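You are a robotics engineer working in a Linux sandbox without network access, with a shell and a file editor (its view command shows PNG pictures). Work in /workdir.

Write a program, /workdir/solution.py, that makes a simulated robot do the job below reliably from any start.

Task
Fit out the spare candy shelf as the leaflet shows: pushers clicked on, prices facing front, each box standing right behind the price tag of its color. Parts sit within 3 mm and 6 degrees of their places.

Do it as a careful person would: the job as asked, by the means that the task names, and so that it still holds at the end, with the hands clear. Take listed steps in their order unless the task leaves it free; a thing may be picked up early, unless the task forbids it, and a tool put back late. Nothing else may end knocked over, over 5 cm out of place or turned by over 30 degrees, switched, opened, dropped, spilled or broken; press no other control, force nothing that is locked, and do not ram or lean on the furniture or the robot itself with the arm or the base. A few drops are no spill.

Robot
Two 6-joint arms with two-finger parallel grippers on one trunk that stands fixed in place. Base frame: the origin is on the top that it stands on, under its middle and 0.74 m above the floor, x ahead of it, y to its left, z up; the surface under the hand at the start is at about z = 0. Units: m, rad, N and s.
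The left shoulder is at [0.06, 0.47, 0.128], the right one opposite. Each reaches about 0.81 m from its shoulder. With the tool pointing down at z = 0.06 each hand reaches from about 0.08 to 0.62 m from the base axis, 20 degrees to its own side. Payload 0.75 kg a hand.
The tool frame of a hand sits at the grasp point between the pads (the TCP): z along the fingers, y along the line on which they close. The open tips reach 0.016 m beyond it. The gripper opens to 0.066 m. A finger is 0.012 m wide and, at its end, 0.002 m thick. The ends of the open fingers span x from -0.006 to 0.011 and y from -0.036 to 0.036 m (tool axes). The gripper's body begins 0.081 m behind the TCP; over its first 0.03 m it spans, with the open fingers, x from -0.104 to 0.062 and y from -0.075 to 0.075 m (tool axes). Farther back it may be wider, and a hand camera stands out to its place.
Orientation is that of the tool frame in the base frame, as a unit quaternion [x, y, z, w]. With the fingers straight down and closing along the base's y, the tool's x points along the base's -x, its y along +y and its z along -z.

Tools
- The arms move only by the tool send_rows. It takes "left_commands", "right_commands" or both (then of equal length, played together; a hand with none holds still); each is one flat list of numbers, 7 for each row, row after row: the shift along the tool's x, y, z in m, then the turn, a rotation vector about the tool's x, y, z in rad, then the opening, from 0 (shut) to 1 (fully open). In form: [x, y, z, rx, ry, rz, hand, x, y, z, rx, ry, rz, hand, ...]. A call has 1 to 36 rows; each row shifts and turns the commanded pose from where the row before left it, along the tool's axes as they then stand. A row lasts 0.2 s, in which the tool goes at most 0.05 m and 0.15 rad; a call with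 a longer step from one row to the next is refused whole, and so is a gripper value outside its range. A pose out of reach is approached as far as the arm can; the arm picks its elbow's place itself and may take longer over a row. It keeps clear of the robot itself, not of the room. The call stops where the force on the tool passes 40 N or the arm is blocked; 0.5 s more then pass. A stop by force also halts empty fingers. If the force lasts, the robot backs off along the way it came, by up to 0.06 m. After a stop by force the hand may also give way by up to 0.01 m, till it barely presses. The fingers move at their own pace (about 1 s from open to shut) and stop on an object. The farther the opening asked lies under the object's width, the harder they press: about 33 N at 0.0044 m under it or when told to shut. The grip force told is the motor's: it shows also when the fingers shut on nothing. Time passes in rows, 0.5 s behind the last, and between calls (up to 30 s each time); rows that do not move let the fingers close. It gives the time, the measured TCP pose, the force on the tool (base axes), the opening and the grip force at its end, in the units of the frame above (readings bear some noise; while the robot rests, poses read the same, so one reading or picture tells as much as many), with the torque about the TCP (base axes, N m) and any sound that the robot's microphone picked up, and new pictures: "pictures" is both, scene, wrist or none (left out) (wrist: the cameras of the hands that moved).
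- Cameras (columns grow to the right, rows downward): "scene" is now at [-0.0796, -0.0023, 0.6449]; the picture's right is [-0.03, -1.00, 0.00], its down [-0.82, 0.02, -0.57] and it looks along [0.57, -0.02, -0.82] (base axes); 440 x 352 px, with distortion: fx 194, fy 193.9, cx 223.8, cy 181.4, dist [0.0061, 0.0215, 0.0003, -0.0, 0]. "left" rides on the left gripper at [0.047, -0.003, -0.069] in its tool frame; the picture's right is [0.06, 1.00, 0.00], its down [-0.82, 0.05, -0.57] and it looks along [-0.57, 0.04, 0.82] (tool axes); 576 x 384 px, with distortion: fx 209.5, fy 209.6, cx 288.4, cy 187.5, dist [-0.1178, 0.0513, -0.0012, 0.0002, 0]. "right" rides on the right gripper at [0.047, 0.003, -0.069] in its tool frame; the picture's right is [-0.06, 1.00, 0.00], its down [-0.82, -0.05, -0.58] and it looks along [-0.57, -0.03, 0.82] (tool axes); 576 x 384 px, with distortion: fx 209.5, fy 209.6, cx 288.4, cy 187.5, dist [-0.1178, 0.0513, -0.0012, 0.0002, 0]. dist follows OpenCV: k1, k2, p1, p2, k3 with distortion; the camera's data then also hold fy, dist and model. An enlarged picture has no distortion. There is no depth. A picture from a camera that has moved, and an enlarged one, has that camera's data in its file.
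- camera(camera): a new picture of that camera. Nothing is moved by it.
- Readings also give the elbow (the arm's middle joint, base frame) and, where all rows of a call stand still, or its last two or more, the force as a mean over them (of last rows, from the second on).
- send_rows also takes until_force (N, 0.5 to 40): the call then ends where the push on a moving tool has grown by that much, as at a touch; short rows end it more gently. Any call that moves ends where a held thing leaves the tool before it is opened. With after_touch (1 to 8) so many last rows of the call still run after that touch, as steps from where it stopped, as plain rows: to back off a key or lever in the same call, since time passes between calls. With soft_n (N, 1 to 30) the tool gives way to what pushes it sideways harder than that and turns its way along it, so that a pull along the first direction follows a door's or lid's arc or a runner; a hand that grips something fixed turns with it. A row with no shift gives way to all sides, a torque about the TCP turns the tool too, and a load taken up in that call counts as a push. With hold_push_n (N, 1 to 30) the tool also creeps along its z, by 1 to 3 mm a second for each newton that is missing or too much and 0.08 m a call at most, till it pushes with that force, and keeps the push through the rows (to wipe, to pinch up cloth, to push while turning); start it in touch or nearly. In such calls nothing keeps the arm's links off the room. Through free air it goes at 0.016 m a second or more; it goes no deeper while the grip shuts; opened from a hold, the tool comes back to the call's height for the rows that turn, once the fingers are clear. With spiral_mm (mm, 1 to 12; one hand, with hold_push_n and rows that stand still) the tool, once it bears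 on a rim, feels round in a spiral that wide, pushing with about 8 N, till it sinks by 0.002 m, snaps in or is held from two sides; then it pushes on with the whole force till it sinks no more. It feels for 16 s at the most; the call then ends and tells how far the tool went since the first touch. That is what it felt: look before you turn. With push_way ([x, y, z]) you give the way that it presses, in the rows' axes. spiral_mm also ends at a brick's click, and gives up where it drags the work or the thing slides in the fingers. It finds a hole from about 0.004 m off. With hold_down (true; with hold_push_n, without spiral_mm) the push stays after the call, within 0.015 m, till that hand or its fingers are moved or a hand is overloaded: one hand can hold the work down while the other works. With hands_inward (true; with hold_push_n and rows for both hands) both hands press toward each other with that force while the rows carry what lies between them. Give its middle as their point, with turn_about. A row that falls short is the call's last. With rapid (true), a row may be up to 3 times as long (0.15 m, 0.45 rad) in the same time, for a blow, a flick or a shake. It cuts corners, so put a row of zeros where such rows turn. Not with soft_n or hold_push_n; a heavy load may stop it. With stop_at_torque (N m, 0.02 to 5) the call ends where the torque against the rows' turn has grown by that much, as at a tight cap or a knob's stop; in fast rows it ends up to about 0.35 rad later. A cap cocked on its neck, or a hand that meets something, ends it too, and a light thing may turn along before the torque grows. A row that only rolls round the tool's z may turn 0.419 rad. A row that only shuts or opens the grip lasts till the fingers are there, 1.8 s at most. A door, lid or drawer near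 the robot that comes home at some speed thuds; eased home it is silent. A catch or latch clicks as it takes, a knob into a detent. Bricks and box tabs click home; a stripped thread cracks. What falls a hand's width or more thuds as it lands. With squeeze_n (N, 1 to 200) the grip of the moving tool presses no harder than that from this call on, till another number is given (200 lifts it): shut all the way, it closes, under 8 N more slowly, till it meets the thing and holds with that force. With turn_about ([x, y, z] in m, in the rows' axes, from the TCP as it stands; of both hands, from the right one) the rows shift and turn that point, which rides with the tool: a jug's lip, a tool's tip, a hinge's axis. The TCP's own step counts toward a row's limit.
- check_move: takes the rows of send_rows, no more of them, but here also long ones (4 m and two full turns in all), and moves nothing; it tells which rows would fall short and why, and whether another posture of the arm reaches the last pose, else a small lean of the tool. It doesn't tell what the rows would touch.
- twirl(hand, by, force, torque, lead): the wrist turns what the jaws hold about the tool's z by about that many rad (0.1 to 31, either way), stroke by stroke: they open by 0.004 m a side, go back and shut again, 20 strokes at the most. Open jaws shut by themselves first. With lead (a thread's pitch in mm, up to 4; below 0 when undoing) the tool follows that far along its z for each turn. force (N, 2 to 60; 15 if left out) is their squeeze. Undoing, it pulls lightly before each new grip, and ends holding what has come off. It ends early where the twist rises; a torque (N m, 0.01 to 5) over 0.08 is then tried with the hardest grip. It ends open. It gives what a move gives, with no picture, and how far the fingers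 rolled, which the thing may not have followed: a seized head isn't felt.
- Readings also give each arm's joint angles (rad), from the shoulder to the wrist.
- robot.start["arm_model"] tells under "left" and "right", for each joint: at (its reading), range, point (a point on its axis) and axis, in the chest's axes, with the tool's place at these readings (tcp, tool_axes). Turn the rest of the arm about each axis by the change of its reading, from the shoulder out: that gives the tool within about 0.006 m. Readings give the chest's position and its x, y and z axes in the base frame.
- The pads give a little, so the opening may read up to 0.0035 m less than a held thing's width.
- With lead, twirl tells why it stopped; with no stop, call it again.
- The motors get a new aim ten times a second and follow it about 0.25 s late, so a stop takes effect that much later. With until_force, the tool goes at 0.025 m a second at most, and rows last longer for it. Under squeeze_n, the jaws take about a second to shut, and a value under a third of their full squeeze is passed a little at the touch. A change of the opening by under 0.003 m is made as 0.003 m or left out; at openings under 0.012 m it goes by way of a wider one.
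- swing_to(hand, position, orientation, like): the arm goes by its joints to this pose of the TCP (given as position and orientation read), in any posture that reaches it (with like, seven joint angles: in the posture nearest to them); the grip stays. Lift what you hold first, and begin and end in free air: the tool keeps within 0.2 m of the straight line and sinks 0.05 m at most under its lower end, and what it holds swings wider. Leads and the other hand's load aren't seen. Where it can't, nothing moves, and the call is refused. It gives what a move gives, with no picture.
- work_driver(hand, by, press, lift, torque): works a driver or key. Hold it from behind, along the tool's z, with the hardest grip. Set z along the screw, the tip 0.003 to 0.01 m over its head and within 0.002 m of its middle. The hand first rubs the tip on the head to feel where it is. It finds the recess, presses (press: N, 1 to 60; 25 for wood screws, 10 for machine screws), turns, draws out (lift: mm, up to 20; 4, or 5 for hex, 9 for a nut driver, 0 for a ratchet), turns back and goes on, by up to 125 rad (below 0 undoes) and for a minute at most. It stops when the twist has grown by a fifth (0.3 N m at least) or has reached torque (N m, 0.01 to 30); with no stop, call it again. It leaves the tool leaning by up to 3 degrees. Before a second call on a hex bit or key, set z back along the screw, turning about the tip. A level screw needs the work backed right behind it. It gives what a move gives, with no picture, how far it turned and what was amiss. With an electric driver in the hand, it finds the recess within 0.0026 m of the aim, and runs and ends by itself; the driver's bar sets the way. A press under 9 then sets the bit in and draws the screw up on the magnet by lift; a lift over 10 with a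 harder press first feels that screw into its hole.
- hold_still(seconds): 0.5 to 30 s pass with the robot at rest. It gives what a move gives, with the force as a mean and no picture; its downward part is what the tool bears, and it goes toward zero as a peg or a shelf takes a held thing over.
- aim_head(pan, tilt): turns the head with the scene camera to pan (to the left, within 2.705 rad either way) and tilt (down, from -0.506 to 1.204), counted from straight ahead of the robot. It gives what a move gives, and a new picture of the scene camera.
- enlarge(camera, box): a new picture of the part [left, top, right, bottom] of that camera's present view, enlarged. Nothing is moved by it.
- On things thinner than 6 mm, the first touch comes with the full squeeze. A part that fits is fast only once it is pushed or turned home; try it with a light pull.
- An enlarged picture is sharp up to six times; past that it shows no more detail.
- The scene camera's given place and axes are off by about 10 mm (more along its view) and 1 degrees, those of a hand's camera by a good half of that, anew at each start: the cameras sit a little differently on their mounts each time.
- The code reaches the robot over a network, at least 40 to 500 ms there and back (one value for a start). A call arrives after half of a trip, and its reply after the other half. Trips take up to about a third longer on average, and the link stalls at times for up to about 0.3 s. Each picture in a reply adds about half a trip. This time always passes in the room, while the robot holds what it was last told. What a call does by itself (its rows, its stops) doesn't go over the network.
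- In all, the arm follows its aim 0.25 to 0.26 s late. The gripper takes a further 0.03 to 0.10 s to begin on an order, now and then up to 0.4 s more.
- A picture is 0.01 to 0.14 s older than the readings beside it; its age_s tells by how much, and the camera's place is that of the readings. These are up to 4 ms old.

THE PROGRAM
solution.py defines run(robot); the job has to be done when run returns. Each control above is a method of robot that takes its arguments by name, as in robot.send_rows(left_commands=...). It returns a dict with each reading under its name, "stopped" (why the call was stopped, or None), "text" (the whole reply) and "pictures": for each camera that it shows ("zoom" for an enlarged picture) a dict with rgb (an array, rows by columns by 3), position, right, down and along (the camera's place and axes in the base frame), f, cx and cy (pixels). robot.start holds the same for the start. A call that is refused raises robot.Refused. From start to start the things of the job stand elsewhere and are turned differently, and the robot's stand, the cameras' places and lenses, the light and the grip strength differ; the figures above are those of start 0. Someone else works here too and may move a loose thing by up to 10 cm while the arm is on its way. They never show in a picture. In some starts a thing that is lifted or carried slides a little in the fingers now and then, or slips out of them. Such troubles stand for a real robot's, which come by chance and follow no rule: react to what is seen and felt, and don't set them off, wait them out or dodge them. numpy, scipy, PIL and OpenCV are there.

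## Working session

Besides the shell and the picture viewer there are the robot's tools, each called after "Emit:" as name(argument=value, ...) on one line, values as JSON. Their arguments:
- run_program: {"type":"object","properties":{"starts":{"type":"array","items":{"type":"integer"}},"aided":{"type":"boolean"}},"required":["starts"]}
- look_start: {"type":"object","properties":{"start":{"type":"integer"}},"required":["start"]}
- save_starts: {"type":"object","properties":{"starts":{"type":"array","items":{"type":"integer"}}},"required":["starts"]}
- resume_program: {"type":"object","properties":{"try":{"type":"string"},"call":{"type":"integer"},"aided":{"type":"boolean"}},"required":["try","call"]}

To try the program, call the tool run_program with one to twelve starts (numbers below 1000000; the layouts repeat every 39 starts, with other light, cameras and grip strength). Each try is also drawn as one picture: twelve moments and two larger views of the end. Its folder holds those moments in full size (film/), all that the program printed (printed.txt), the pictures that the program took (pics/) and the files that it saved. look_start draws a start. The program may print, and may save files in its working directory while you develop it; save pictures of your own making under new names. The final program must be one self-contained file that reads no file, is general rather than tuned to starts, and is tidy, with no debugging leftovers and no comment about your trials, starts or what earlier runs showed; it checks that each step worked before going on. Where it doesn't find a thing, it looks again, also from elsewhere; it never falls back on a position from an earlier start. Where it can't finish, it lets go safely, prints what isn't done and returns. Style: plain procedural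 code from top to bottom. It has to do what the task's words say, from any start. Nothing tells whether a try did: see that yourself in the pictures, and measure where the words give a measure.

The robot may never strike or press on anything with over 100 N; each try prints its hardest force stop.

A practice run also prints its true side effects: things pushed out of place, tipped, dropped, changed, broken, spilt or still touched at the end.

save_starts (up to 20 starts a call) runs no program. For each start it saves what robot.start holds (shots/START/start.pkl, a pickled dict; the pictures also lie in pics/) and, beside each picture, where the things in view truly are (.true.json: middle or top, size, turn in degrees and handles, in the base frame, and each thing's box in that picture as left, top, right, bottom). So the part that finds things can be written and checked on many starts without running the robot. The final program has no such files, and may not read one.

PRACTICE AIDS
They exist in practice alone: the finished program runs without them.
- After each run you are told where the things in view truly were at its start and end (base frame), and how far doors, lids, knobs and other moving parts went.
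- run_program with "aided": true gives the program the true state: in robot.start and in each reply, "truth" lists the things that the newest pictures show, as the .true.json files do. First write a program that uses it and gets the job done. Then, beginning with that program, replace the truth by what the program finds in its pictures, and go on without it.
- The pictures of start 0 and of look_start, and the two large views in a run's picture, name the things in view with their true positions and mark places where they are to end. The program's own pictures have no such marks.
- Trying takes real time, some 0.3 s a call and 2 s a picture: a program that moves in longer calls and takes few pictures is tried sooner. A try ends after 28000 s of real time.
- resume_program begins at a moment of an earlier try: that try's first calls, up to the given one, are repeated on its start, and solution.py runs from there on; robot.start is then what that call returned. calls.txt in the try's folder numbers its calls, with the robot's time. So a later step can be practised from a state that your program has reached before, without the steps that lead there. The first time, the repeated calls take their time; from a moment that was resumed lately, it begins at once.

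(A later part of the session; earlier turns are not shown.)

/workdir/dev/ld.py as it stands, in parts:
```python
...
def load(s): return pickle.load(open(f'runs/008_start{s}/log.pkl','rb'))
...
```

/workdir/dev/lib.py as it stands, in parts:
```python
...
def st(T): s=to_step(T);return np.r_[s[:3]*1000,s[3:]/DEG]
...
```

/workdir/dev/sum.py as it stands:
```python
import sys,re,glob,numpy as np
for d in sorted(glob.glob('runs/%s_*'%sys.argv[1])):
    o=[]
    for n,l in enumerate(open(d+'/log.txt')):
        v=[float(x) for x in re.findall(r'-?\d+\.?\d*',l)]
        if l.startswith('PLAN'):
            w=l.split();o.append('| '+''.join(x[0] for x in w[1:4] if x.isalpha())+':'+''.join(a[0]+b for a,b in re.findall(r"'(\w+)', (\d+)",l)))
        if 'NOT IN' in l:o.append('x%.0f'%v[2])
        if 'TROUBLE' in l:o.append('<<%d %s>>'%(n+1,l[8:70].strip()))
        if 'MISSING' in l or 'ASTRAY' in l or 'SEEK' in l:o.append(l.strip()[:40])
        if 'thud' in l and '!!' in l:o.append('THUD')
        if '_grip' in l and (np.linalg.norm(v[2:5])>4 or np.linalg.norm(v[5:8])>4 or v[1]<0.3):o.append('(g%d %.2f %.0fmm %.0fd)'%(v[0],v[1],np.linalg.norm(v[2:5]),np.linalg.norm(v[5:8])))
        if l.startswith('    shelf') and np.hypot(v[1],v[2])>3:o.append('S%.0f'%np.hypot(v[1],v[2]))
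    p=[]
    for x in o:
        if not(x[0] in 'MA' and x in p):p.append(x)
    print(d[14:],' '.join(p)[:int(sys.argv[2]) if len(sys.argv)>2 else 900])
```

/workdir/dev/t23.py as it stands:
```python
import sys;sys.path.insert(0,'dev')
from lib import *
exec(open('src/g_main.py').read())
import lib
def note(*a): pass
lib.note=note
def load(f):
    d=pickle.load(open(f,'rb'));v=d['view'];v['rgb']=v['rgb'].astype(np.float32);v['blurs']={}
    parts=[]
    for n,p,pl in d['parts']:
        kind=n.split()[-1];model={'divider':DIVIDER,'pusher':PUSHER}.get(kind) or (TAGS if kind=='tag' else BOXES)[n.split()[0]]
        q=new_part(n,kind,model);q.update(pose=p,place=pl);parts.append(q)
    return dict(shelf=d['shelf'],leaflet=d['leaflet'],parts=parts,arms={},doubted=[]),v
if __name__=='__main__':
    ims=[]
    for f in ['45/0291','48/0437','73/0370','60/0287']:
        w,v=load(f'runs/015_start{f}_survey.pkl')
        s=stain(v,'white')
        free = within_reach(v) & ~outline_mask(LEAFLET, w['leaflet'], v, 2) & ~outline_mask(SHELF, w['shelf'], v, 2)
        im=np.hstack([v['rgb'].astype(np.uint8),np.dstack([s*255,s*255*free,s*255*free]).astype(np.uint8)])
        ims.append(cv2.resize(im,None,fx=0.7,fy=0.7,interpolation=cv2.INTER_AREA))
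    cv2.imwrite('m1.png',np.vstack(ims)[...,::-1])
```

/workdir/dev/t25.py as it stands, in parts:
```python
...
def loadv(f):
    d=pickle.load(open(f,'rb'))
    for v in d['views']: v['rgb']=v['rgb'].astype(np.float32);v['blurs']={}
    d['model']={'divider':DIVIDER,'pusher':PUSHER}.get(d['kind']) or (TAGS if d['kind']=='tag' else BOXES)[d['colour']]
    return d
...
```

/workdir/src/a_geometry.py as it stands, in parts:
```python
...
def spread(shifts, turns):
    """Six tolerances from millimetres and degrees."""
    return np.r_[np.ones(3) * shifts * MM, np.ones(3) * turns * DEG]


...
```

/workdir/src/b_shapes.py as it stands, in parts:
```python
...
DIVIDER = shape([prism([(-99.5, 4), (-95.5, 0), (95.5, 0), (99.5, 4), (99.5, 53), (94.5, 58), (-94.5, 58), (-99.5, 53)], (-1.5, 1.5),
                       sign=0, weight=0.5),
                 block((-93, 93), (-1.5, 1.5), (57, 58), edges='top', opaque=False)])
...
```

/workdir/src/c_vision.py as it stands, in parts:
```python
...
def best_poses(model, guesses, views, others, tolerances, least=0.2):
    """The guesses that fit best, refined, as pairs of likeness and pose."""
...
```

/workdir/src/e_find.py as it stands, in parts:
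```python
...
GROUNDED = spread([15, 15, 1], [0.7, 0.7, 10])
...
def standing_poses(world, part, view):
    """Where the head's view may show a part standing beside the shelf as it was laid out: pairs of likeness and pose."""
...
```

Emit:
run_program(starts=[2,3,18,20,21,22,29,30,33,36,37,38])

```text
start 2: the program ran to its end; ended at 1241 s after 837 calls; force stops 0; side effects: none; picture: runs/018_start2/film.png
truly, at the start (base frame, m): lane divider middle [0.34, 0.362, 0.033], turned -101.0 degrees; lane divider middle [0.329, 0.309, 0.033], turned -101.0 degrees; red price tag middle [0.346, -0.253, 0.023], turned -108.0 degrees; raisin box middle [0.246, -0.319, 0.05], turned 176.0 degrees; green price tag middle [0.179, -0.199, 0.023], turned -108.0 degrees; mint box middle [0.314, -0.353, 0.05], turned -108.0 degrees; yellow price tag middle [0.263, -0.226, 0.023], turned -108.0 degrees; fruit chew box middle [0.147, -0.299, 0.05], turned -108.0 degrees; lane pusher middle [0.225, 0.248, 0.036], turned -101.0 degrees; lane pusher middle [0.311, 0.231, 0.036], turned -101.0 degrees; lane pusher middle [0.375, 0.235, 0.022], turned -125.0 degrees; divider tray middle [0.324, 0.284, 0.009], turned -101.0 degrees; spare candy shelf middle [0.293, 0.005, 0.03], turned -101.0 degrees; candy shelf leaflet middle [0.582, 0.253, 0.133], turned -101.0 degrees; candy tray middle [0.246, -0.278, 0.007], turned -108.0 degrees
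truly, at the end (base frame, m): lane divider middle [0.294, 0.046, 0.034], turned 79.0 degrees; lane divider middle [0.279, -0.033, 0.034], turned 79.0 degrees; red price tag middle [0.198, 0.107, 0.027], turned -101.0 degrees; raisin box middle [0.218, 0.103, 0.051], turned -101.0 degrees; green price tag middle [0.182, 0.028, 0.027], turned -101.0 degrees; mint box middle [0.204, 0.024, 0.051], turned -102.0 degrees; yellow price tag middle [0.166, -0.051, 0.027], turned -102.0 degrees; fruit chew box middle [0.186, -0.056, 0.051], turned -102.0 degrees; lane pusher middle [0.344, -0.005, 0.041], turned -101.0 degrees; lane pusher middle [0.36, 0.074, 0.041], turned -102.0 degrees; lane pusher middle [0.328, -0.084, 0.041], turned -101.0 degrees; candy tray middle [0.245, -0.278, 0.007], turned -108.0 degrees; divider tray middle [0.328, 0.302, 0.009], turned -101.0 degrees
Trying again: the fingers missed the divider
Trying again: the fingers missed the divider
Trying again: the right arm stopped: the green box slipped out
The shelf is fitted out.

start 3: the program ran to its end; ended at 1258 s after 816 calls; force stops 0; side effects: none; picture: runs/018_start3/film.png
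truly, at the start (base frame, m): lane divider middle [0.313, 0.403, 0.033], turned -82.0 degrees; lane divider middle [0.321, 0.349, 0.033], turned -82.0 degrees; red price tag middle [0.423, -0.231, 0.023], turned -96.0 degrees; raisin box middle [0.308, -0.338, 0.05], turned 66.0 degrees; green price tag middle [0.248, -0.212, 0.023], turned -96.0 degrees; mint box middle [0.411, -0.335, 0.05], turned -96.0 degrees; yellow price tag middle [0.335, -0.221, 0.023], turned -96.0 degrees; fruit chew box middle [0.236, -0.316, 0.05], turned -96.0 degrees; lane pusher middle [0.243, 0.257, 0.036], turned -82.0 degrees; lane pusher middle [0.342, 0.256, 0.022], turned 20.0 degrees; lane pusher middle [0.417, 0.282, 0.036], turned -82.0 degrees; spare candy shelf middle [0.342, 0.002, 0.03], turned -92.0 degrees; candy tray middle [0.329, -0.276, 0.007], turned -96.0 degrees; divider tray middle [0.324, 0.324, 0.009], turned -82.0 degrees; candy shelf leaflet middle [0.586, 0.295, 0.133], turned -92.0 degrees
truly, at the end (base frame, m): lane divider middle [0.334, -0.038, 0.034], turned 88.0 degrees; lane divider middle [0.337, 0.043, 0.034], turned 88.0 degrees; red price tag middle [0.231, 0.086, 0.027], turned -92.0 degrees; raisin box middle [0.252, 0.086, 0.051], turned 89.0 degrees; green price tag middle [0.229, 0.007, 0.027], turned -92.0 degrees; mint box middle [0.251, 0.006, 0.051], turned 88.0 degrees; yellow price tag middle [0.227, -0.076, 0.027], turned -92.0 degrees; fruit chew box middle [0.249, -0.076, 0.051], turned -91.0 degrees; lane pusher middle [0.396, 0.082, 0.041], turned -92.0 degrees; lane pusher middle [0.391, -0.08, 0.041], turned -92.0 degrees; lane pusher middle [0.394, 0.001, 0.041], turned -92.0 degrees; divider tray middle [0.324,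 0.324, 0.009], turned -82.0 degrees; candy tray middle [0.33, -0.276, 0.007], turned -97.0 degrees
The shelf is fitted out.

start 18: the program ran to its end; ended at 1231 s after 763 calls; force stops 0; side effects: none; picture: runs/018_start18/film.png
truly, at the start (base frame, m): lane divider middle [0.37, 0.277, 0.033], turned -98.0 degrees; lane divider middle [0.362, 0.223, 0.033], turned -98.0 degrees; red price tag middle [0.448, -0.324, 0.023], turned -111.0 degrees; raisin box middle [0.306, -0.407, 0.05], turned 4.0 degrees; green price tag middle [0.284, -0.259, 0.023], turned -111.0 degrees; mint box middle [0.409, -0.421, 0.05], turned -111.0 degrees; yellow price tag middle [0.366, -0.291, 0.023], turned -111.0 degrees; fruit chew box middle [0.245, -0.357, 0.05], turned -111.0 degrees; lane pusher middle [0.261, 0.157, 0.036], turned -98.0 degrees; lane pusher middle [0.348, 0.144, 0.036], turned -98.0 degrees; lane pusher middle [0.415, 0.137, 0.022], turned -13.0 degrees; spare candy shelf middle [0.352, -0.059, 0.03], turned -99.0 degrees; divider tray middle [0.358, 0.198, 0.009], turned -98.0 degrees; candy tray middle [0.346, -0.343, 0.007], turned -111.0 degrees; candy shelf leaflet middle [0.632, 0.2, 0.133], turned -99.0 degrees
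truly, at the end (base frame, m): lane divider middle [0.353, -0.018, 0.034], turned 81.0 degrees; lane divider middle [0.341, -0.098, 0.034], turned -99.0 degrees; red price tag middle [0.255, 0.04, 0.027], turned -99.0 degrees; raisin box middle [0.274, 0.035, 0.051], turned 82.0 degrees; green price tag middle [0.24, -0.041, 0.027], turned -99.0 degrees; mint box middle [0.261, -0.045, 0.051], turned 80.0 degrees; yellow price tag middle [0.228, -0.121, 0.027], turned -99.0 degrees; fruit chew box middle [0.249, -0.124, 0.051], turned -98.0 degrees; lane pusher middle [0.404, -0.067, 0.041], turned -99.0 degrees; lane pusher middle [0.417, 0.013, 0.041], turned -99.0 degrees; lane pusher middle [0.391, -0.147, 0.041], turned -99.0 degrees; candy tray middle [0.347, -0.343, 0.007], turned -112.0 degrees; divider tray middle [0.358, 0.198, 0.009], turned -98.0 degrees
The shelf is fitted out.

start 20: the program ran to its end; ended at 1358 s after 775 calls; force stops 0; side effects: none; picture: runs/018_start20/film.png
truly, at the start (base frame, m): lane divider middle [0.346, 0.351, 0.033], turned -94.0 degrees; lane divider middle [0.342, 0.296, 0.033], turned -94.0 degrees; red price tag middle [0.498, -0.283, 0.023], turned -72.0 degrees; raisin box middle [0.445, -0.41, 0.05], turned -72.0 degrees; green price tag middle [0.33, -0.336, 0.023], turned -72.0 degrees; mint box middle [0.529, -0.383, 0.05], turned -72.0 degrees; yellow price tag middle [0.414, -0.31, 0.023], turned -72.0 degrees; fruit chew box middle [0.361, -0.436, 0.05], turned -72.0 degrees; lane pusher middle [0.246, 0.223, 0.036], turned -94.0 degrees; lane pusher middle [0.334, 0.216, 0.036], turned -94.0 degrees; lane pusher middle [0.422, 0.21, 0.036], turned -94.0 degrees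; spare candy shelf middle [0.38, -0.042, 0.03], turned -87.0 degrees; divider tray middle [0.34, 0.271, 0.009], turned -94.0 degrees; candy shelf leaflet middle [0.599, 0.269, 0.133], turned -87.0 degrees; candy tray middle [0.43, -0.362, 0.007], turned -72.0 degrees
truly, at the end (base frame, m): lane divider middle [0.372, -0.002, 0.034], turned 93.0 degrees; lane divider middle [0.377, -0.084, 0.034], turned -87.0 degrees; red price tag middle [0.263, 0.033, 0.027], turned -87.0 degrees; raisin box middle [0.284, 0.033, 0.051], turned 93.0 degrees; green price tag middle [0.268, -0.048, 0.027], turned -87.0 degrees; mint box middle [0.288, -0.047, 0.051], turned -88.0 degrees; yellow price tag middle [0.272, -0.129, 0.027], turned -87.0 degrees; fruit chew box middle [0.293, -0.129, 0.051], turned 94.0 degrees; lane pusher middle [0.437, -0.121, 0.041], turned -86.0 degrees; lane pusher middle [0.433, -0.04, 0.041], turned -87.0 degrees; lane pusher middle [0.428, 0.041, 0.041], turned -87.0 degrees; divider tray middle [0.34, 0.269, 0.009], turned -94.0 degrees; candy tray middle [0.43, -0.362, 0.007], turned -72.0 degrees
The shelf is fitted out.

start 21: the program ran to its end; ended at 1312 s after 781 calls; force stops 0; side effects: none; picture: runs/018_start21/film.png
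truly, at the start (base frame, m): lane divider middle [0.311, 0.436, 0.033], turned -91.0 degrees; lane divider middle [0.31, 0.381, 0.033], turned -91.0 degrees; red price tag middle [0.486, -0.21, 0.023], turned -103.0 degrees; raisin box middle [0.36, -0.307, 0.05], turned -146.0 degrees; green price tag middle [0.314, -0.17, 0.023], turned -103.0 degrees; mint box middle [0.452, -0.32, 0.05], turned 4.0 degrees; yellow price tag middle [0.4, -0.19, 0.023], turned -103.0 degrees; fruit chew box middle [0.291, -0.272, 0.05], turned -103.0 degrees; lane pusher middle [0.218, 0.303, 0.036], turned -91.0 degrees; lane pusher middle [0.289, 0.294, 0.022], turned 165.0 degrees; lane pusher middle [0.373, 0.3, 0.022], turned 98.0 degrees; spare candy shelf middle [0.34, 0.064, 0.03], turned -89.0 degrees; divider tray middle [0.31, 0.356, 0.009], turned -91.0 degrees; candy tray middle [0.388, -0.243, 0.007], turned -103.0 degrees; candy shelf leaflet middle [0.568, 0.37, 0.133], turned -89.0 degrees
truly, at the end (base frame, m): lane divider middle [0.335, 0.023, 0.034], turned 91.0 degrees; lane divider middle [0.333, 0.105, 0.034], turned 91.0 degrees; red price tag middle [0.225, 0.142, 0.027], turned -88.0 degrees; raisin box middle [0.247, 0.144, 0.051], turned 92.0 degrees; green price tag middle [0.227, 0.062, 0.027], turned -88.0 degrees; mint box middle [0.249, 0.061, 0.051], turned 91.0 degrees; yellow price tag middle [0.229, -0.019, 0.027], turned -88.0 degrees; fruit chew box middle [0.252, -0.019, 0.051], turned -89.0 degrees; lane pusher middle [0.391, 0.146, 0.041], turned -89.0 degrees; lane pusher middle [0.395, -0.016, 0.041], turned -89.0 degrees; lane pusher middle [0.393, 0.065, 0.041], turned -88.0 degrees; divider tray middle [0.31, 0.356, 0.009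], turned -91.0 degrees; candy tray middle [0.386, -0.243, 0.007], turned -103.0 degrees; candy shelf leaflet middle [0.568, 0.37, 0.133], turned -89.0 degrees
Trying again: the right arm stopped: the green box slipped out
The shelf is fitted out.

start 22: the program ran to its end; ended at 1272 s after 764 calls; force stops 0; side effects: none; picture: runs/018_start22/film.png
truly, at the start (base frame, m): lane divider middle [0.272, 0.384, 0.033], turned -81.0 degrees; lane divider middle [0.281, 0.33, 0.033], turned -81.0 degrees; red price tag middle [0.478, -0.227, 0.023], turned -94.0 degrees; raisin box middle [0.384, -0.326, 0.05], turned -94.0 degrees; green price tag middle [0.302, -0.216, 0.023], turned -94.0 degrees; mint box middle [0.472, -0.332, 0.05], turned -94.0 degrees; yellow price tag middle [0.39, -0.221, 0.023], turned -94.0 degrees; fruit chew box middle [0.296, -0.321, 0.05], turned -94.0 degrees; lane pusher middle [0.204, 0.237, 0.036], turned -81.0 degrees; lane pusher middle [0.286, 0.262, 0.022], turned -24.0 degrees; lane pusher middle [0.384, 0.253, 0.022], turned -87.0 degrees; spare candy shelf middle [0.345, 0.03, 0.03], turned -83.0 degrees; divider tray middle [0.285, 0.305, 0.009], turned -81.0 degrees; candy tray middle [0.387, -0.276, 0.007], turned -94.0 degrees; candy shelf leaflet middle [0.542, 0.356, 0.133], turned -83.0 degrees
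truly, at the end (base frame, m): lane divider middle [0.335, 0.069, 0.034], turned 97.0 degrees; lane divider middle [0.344, -0.011, 0.034], turned 97.0 degrees; red price tag middle [0.223, 0.097, 0.027], turned -83.0 degrees; raisin box middle [0.244, 0.1, 0.051], turned -84.0 degrees; green price tag middle [0.233, 0.017, 0.027], turned -83.0 degrees; mint box middle [0.254, 0.019, 0.051], turned -82.0 degrees; yellow price tag middle [0.241, -0.064, 0.027], turned -83.0 degrees; fruit chew box middle [0.264, -0.062, 0.051], turned -83.0 degrees; lane pusher middle [0.387, 0.116, 0.041], turned -83.0 degrees; lane pusher middle [0.397, 0.036, 0.041], turned -83.0 degrees; lane pusher middle [0.407, -0.044, 0.041], turned -83.0 degrees; divider tray middle [0.285, 0.305, 0.009], turned -81.0 degrees; candy tray middle [0.386, -0.276, 0.007], turned -93.0 degrees; candy shelf leaflet middle [0.542, 0.356, 0.133], turned -83.0 degrees
The shelf is fitted out.

start 29: the program ran to its end; ended at 1107 s after 777 calls; force stops 0; side effects: none; picture: runs/018_start29/film.png
truly, at the start (base frame, m): lane divider middle [0.287, 0.301, 0.033], turned -89.0 degrees; lane divider middle [0.289, 0.246, 0.033], turned -89.0 degrees; red price tag middle [0.446, -0.35, 0.023], turned -97.0 degrees; raisin box middle [0.327, -0.429, 0.05], turned -176.0 degrees; green price tag middle [0.271, -0.328, 0.023], turned -97.0 degrees; mint box middle [0.433, -0.454, 0.05], turned -97.0 degrees; yellow price tag middle [0.358, -0.339, 0.023], turned -97.0 degrees; fruit chew box middle [0.258, -0.432, 0.05], turned -97.0 degrees; lane pusher middle [0.201, 0.164, 0.036], turned -89.0 degrees; lane pusher middle [0.262, 0.169, 0.022], turned 179.0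 degrees; lane pusher middle [0.377, 0.168, 0.036], turned -89.0 degrees; spare candy shelf middle [0.315, -0.065, 0.03], turned -89.0 degrees; divider tray middle [0.289, 0.221, 0.009], turned -89.0 degrees; candy shelf leaflet middle [0.545, 0.238, 0.133], turned -89.0 degrees; candy tray middle [0.352, -0.394, 0.007], turned -97.0 degrees
truly, at the end (base frame, m): lane divider middle [0.309, -0.106, 0.034], turned -89.0 degrees; lane divider middle [0.308, -0.025, 0.034], turned 91.0 degrees; red price tag middle [0.201, 0.014, 0.027], turned -89.0 degrees; raisin box middle [0.221, 0.014, 0.051], turned -89.0 degrees; green price tag middle [0.202, -0.067, 0.027], turned -89.0 degrees; mint box middle [0.222, -0.067, 0.051], turned 91.0 degrees; yellow price tag middle [0.203, -0.148, 0.027], turned -89.0 degrees; fruit chew box middle [0.224, -0.147, 0.051], turned -89.0 degrees; lane pusher middle [0.367, -0.065, 0.041], turned -89.0 degrees; lane pusher middle [0.368, -0.146, 0.041], turned -89.0 degrees; lane pusher middle [0.366, 0.016, 0.041], turned -89.0 degrees; candy tray middle [0.351, -0.394, 0.007], turned -97.0 degrees; divider tray middle [0.289, 0.222, 0.009], turned -88.0 degrees
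The shelf is fitted out.

start 30: the program ran to its end; ended at 1226 s after 805 calls; force stops 0; side effects: none; picture: runs/018_start30/film.png
truly, at the start (base frame, m): lane divider middle [0.323, 0.389, 0.033], turned -87.0 degrees; lane divider middle [0.327, 0.334, 0.033], turned -87.0 degrees; red price tag middle [0.526, -0.233, 0.023], turned -99.0 degrees; raisin box middle [0.413, -0.346, 0.05], turned -99.0 degrees; green price tag middle [0.352, -0.205, 0.023], turned -99.0 degrees; mint box middle [0.509, -0.337, 0.05], turned -99.0 degrees; yellow price tag middle [0.439, -0.219, 0.023], turned -99.0 degrees; fruit chew box middle [0.336, -0.309, 0.05], turned -99.0 degrees; lane pusher middle [0.241, 0.25, 0.022], turned 112.0 degrees; lane pusher middle [0.334, 0.273, 0.022], turned 111.0 degrees; lane pusher middle [0.417, 0.259, 0.036], turned -87.0 degrees; spare candy shelf middle [0.37, 0.018, 0.03], turned -85.0 degrees; divider tray middle [0.328, 0.309, 0.009], turned -87.0 degrees; candy tray middle [0.431, -0.273, 0.007], turned -99.0 degrees; candy shelf leaflet middle [0.576, 0.339, 0.133], turned -85.0 degrees
truly, at the end (base frame, m): lane divider middle [0.368, -0.023, 0.034], turned 95.0 degrees; lane divider middle [0.362, 0.058, 0.034], turned 95.0 degrees; red price tag middle [0.25, 0.088, 0.027], turned -84.0 degrees; raisin box middle [0.271, 0.09, 0.051], turned -85.0 degrees; green price tag middle [0.258, 0.007, 0.027], turned -85.0 degrees; mint box middle [0.28, 0.01, 0.051], turned -85.0 degrees; yellow price tag middle [0.265, -0.072, 0.027], turned -85.0 degrees; fruit chew box middle [0.286, -0.072, 0.051], turned -85.0 degrees; lane pusher middle [0.43, -0.058, 0.041], turned -85.0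 degrees; lane pusher middle [0.423, 0.023, 0.041], turned -84.0 degrees; lane pusher middle [0.415, 0.104, 0.041], turned -85.0 degrees; divider tray middle [0.328, 0.309, 0.009], turned -87.0 degrees; candy tray middle [0.429, -0.273, 0.007], turned -99.0 degrees; candy shelf leaflet middle [0.576, 0.339, 0.133], turned -85.0 degrees
The shelf is fitted out.

start 33: the program ran to its end; ended at 1329 s after 797 calls; force stops 0; side effects: none; picture: runs/018_start33/film.png
truly, at the start (base frame, m): lane divider middle [0.344, 0.338, 0.033], turned -101.0 degrees; lane divider middle [0.334, 0.284, 0.033], turned -101.0 degrees; red price tag middle [0.354, -0.238, 0.023], turned -101.0 degrees; raisin box middle [0.247, -0.323, 0.05], turned -101.0 degrees; green price tag middle [0.181, -0.203, 0.023], turned -101.0 degrees; mint box middle [0.35, -0.338, 0.05], turned 23.0 degrees; yellow price tag middle [0.267, -0.22, 0.023], turned -101.0 degrees; fruit chew box middle [0.161, -0.306, 0.05], turned -101.0 degrees; lane pusher middle [0.23, 0.222, 0.036], turned -101.0 degrees; lane pusher middle [0.317, 0.206, 0.036], turned -101.0 degrees; lane pusher middle [0.407, 0.173, 0.022], turned 167.0 degrees; spare candy shelf middle [0.288, -0.006, 0.03], turned -103.0 degrees; divider tray middle [0.329, 0.259, 0.009], turned -101.0 degrees; candy tray middle [0.257, -0.274, 0.007], turned -101.0 degrees; candy shelf leaflet middle [0.582, 0.236, 0.133], turned -103.0 degrees
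truly, at the end (base frame, m): lane divider middle [0.273, -0.044, 0.034], turned 77.0 degrees; lane divider middle [0.291, 0.035, 0.034], turned 77.0 degrees; red price tag middle [0.195, 0.097, 0.027], turned -102.0 degrees; raisin box middle [0.216, 0.094, 0.051], turned -103.0 degrees; green price tag middle [0.178, 0.019, 0.027], turned -103.0 degrees; mint box middle [0.198, 0.013, 0.051], turned 77.0 degrees; yellow price tag middle [0.16, -0.06, 0.027], turned -102.0 degrees; fruit chew box middle [0.181, -0.065, 0.051], turned -103.0 degrees; lane pusher middle [0.339, -0.017, 0.041], turned -103.0 degrees; lane pusher middle [0.356, 0.062, 0.041], turned -103.0 degrees; lane pusher middle [0.321, -0.096, 0.041], turned -103.0 degrees; candy tray middle [0.256, -0.274, 0.007], turned -101.0 degrees; divider tray middle [0.329, 0.259, 0.009], turned -101.0 degrees
The shelf is fitted out.

start 36: the program ran to its end; ended at 1078 s after 753 calls; force stops 0; side effects: none; picture: runs/018_start36/film.png
truly, at the start (base frame, m): lane divider middle [0.289, 0.304, 0.033], turned -81.0 degrees; lane divider middle [0.297, 0.25, 0.033], turned -81.0 degrees; red price tag middle [0.468, -0.227, 0.023], turned -83.0 degrees; raisin box middle [0.393, -0.342, 0.05], turned -83.0 degrees; green price tag middle [0.293, -0.249, 0.023], turned -83.0 degrees; mint box middle [0.491, -0.341, 0.05], turned 14.0 degrees; yellow price tag middle [0.38, -0.238, 0.023], turned -83.0 degrees; fruit chew box middle [0.328, -0.366, 0.05], turned 49.0 degrees; lane pusher middle [0.221, 0.157, 0.036], turned -81.0 degrees; lane pusher middle [0.308, 0.171, 0.036], turned -81.0 degrees; lane pusher middle [0.393, 0.165, 0.022], turned -91.0 degrees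; divider tray middle [0.301, 0.225, 0.009], turned -81.0 degrees; spare candy shelf middle [0.358, -0.026, 0.03], turned -81.0 degrees; candy shelf leaflet middle [0.543, 0.307, 0.133], turned -81.0 degrees; candy tray middle [0.387, -0.293, 0.007], turned -83.0 degrees
truly, at the end (base frame, m): lane divider middle [0.358, -0.067, 0.034], turned -81.0 degrees; lane divider middle [0.345, 0.013, 0.034], turned 99.0 degrees; red price tag middle [0.233, 0.037, 0.027], turned -81.0 degrees; raisin box middle [0.254, 0.04, 0.051], turned 100.0 degrees; green price tag middle [0.245, -0.042, 0.027], turned -81.0 degrees; mint box middle [0.267, -0.04, 0.051], turned 98.0 degrees; yellow price tag middle [0.258, -0.123, 0.027], turned -81.0 degrees; fruit chew box middle [0.278, -0.12, 0.051], turned 99.0 degrees; lane pusher middle [0.409, -0.017, 0.041], turned -81.0 degrees; lane pusher middle [0.397, 0.063, 0.041], turned -81.0 degrees; lane pusher middle [0.422, -0.097, 0.041], turned -81.0 degrees; divider tray middle [0.301, 0.225, 0.009], turned -81.0 degrees; candy tray middle [0.387, -0.292, 0.007], turned -83.0 degrees; candy shelf leaflet middle [0.543, 0.307, 0.133], turned -81.0 degrees
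The shelf is fitted out.

start 37: the program ran to its end; ended at 1003 s after 739 calls; force stops 0; side effects: none; picture: runs/018_start37/film.png
truly, at the start (base frame, m): lane divider middle [0.353, 0.364, 0.033], turned -81.0 degrees; lane divider middle [0.361, 0.309, 0.033], turned -81.0 degrees; red price tag middle [0.492, -0.301, 0.023], turned -97.0 degrees; raisin box middle [0.392, -0.395, 0.05], turned -97.0 degrees; green price tag middle [0.317, -0.281, 0.023], turned -97.0 degrees; mint box middle [0.48, -0.405, 0.05], turned -97.0 degrees; yellow price tag middle [0.404, -0.291, 0.023], turned -97.0 degrees; fruit chew box middle [0.305, -0.385, 0.05], turned -97.0 degrees; lane pusher middle [0.285, 0.217, 0.036], turned -81.0 degrees; lane pusher middle [0.372, 0.23, 0.036], turned -81.0 degrees; lane pusher middle [0.459, 0.243, 0.036], turned -81.0 degrees; spare candy shelf middle [0.379, -0.028, 0.03], turned -93.0 degrees; candy tray middle [0.398, -0.346, 0.007], turned -97.0 degrees; divider tray middle [0.365, 0.284, 0.009], turned -81.0 degrees; candy shelf leaflet middle [0.63, 0.26, 0.133], turned -93.0 degrees
truly, at the end (base frame, m): lane divider middle [0.371, -0.068, 0.034], turned 87.0 degrees; lane divider middle [0.375, 0.013, 0.034], turned 87.0 degrees; red price tag middle [0.271, 0.06, 0.027], turned -93.0 degrees; raisin box middle [0.292, 0.059, 0.051], turned -93.0 degrees; green price tag middle [0.266, -0.021, 0.027], turned -93.0 degrees; mint box middle [0.287, -0.023, 0.051], turned 87.0 degrees; yellow price tag middle [0.262, -0.103, 0.027], turned -92.0 degrees; fruit chew box middle [0.284, -0.104, 0.051], turned -93.0 degrees; lane pusher middle [0.427, -0.111, 0.041], turned -93.0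 degrees; lane pusher middle [0.431, -0.03, 0.041], turned -93.0 degrees; lane pusher middle [0.436, 0.051, 0.041], turned -93.0 degrees; candy tray middle [0.397, -0.346, 0.007], turned -96.0 degrees; divider tray middle [0.365, 0.284, 0.009], turned -81.0 degrees
The shelf is fitted out.

start 38: the program ran to its end; ended at 1064 s after 783 calls; force stops 0; side effects: none; picture: runs/018_start38/film.png
truly, at the start (base frame, m): lane divider middle [0.337, 0.337, 0.033], turned -95.0 degrees; lane divider middle [0.333, 0.282, 0.033], turned -95.0 degrees; red price tag middle [0.418, -0.253, 0.023], turned -89.0 degrees; raisin box middle [0.34, -0.376, 0.05], turned -43.0 degrees; green price tag middle [0.242, -0.257, 0.023], turned -89.0 degrees; mint box middle [0.421, -0.358, 0.05], turned -89.0 degrees; yellow price tag middle [0.33, -0.255, 0.023], turned -89.0 degrees; fruit chew box middle [0.252, -0.368, 0.05], turned 86.0 degrees; lane pusher middle [0.236, 0.21, 0.036], turned -95.0 degrees; lane pusher middle [0.324, 0.203, 0.036], turned -95.0 degrees; lane pusher middle [0.412, 0.196, 0.036], turned -95.0 degrees; spare candy shelf middle [0.328, -0.024, 0.03], turned -94.0 degrees; divider tray middle [0.331, 0.257, 0.009], turned -95.0 degrees; candy tray middle [0.331, -0.31, 0.007], turned -89.0 degrees; candy shelf leaflet middle [0.581, 0.26, 0.133], turned -94.0 degrees
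truly, at the end (base frame, m): lane divider middle [0.319, -0.066, 0.034], turned 86.0 degrees; lane divider middle [0.324, 0.015, 0.034], turned 86.0 degrees; red price tag middle [0.219, 0.063, 0.027], turned -94.0 degrees; raisin box middle [0.243, 0.061, 0.051], turned 87.0 degrees; green price tag middle [0.215, -0.019, 0.027], turned -93.0 degrees; mint box middle [0.237, -0.02, 0.051], turned 86.0 degrees; yellow price tag middle [0.21, -0.099, 0.027], turned -93.0 degrees; fruit chew box middle [0.231, -0.102, 0.051], turned 85.0 degrees; lane pusher middle [0.375, -0.11, 0.041], turned -92.0 degrees; lane pusher middle [0.38, -0.029, 0.041], turned -94.0 degrees; lane pusher middle [0.385, 0.052, 0.041], turned -94.0 degrees; candy tray middle [0.329, -0.31, 0.007], turned -88.0 degrees; divider tray middle [0.331, 0.257, 0.009], turned -95.0 degrees
The shelf is fitted out.
```

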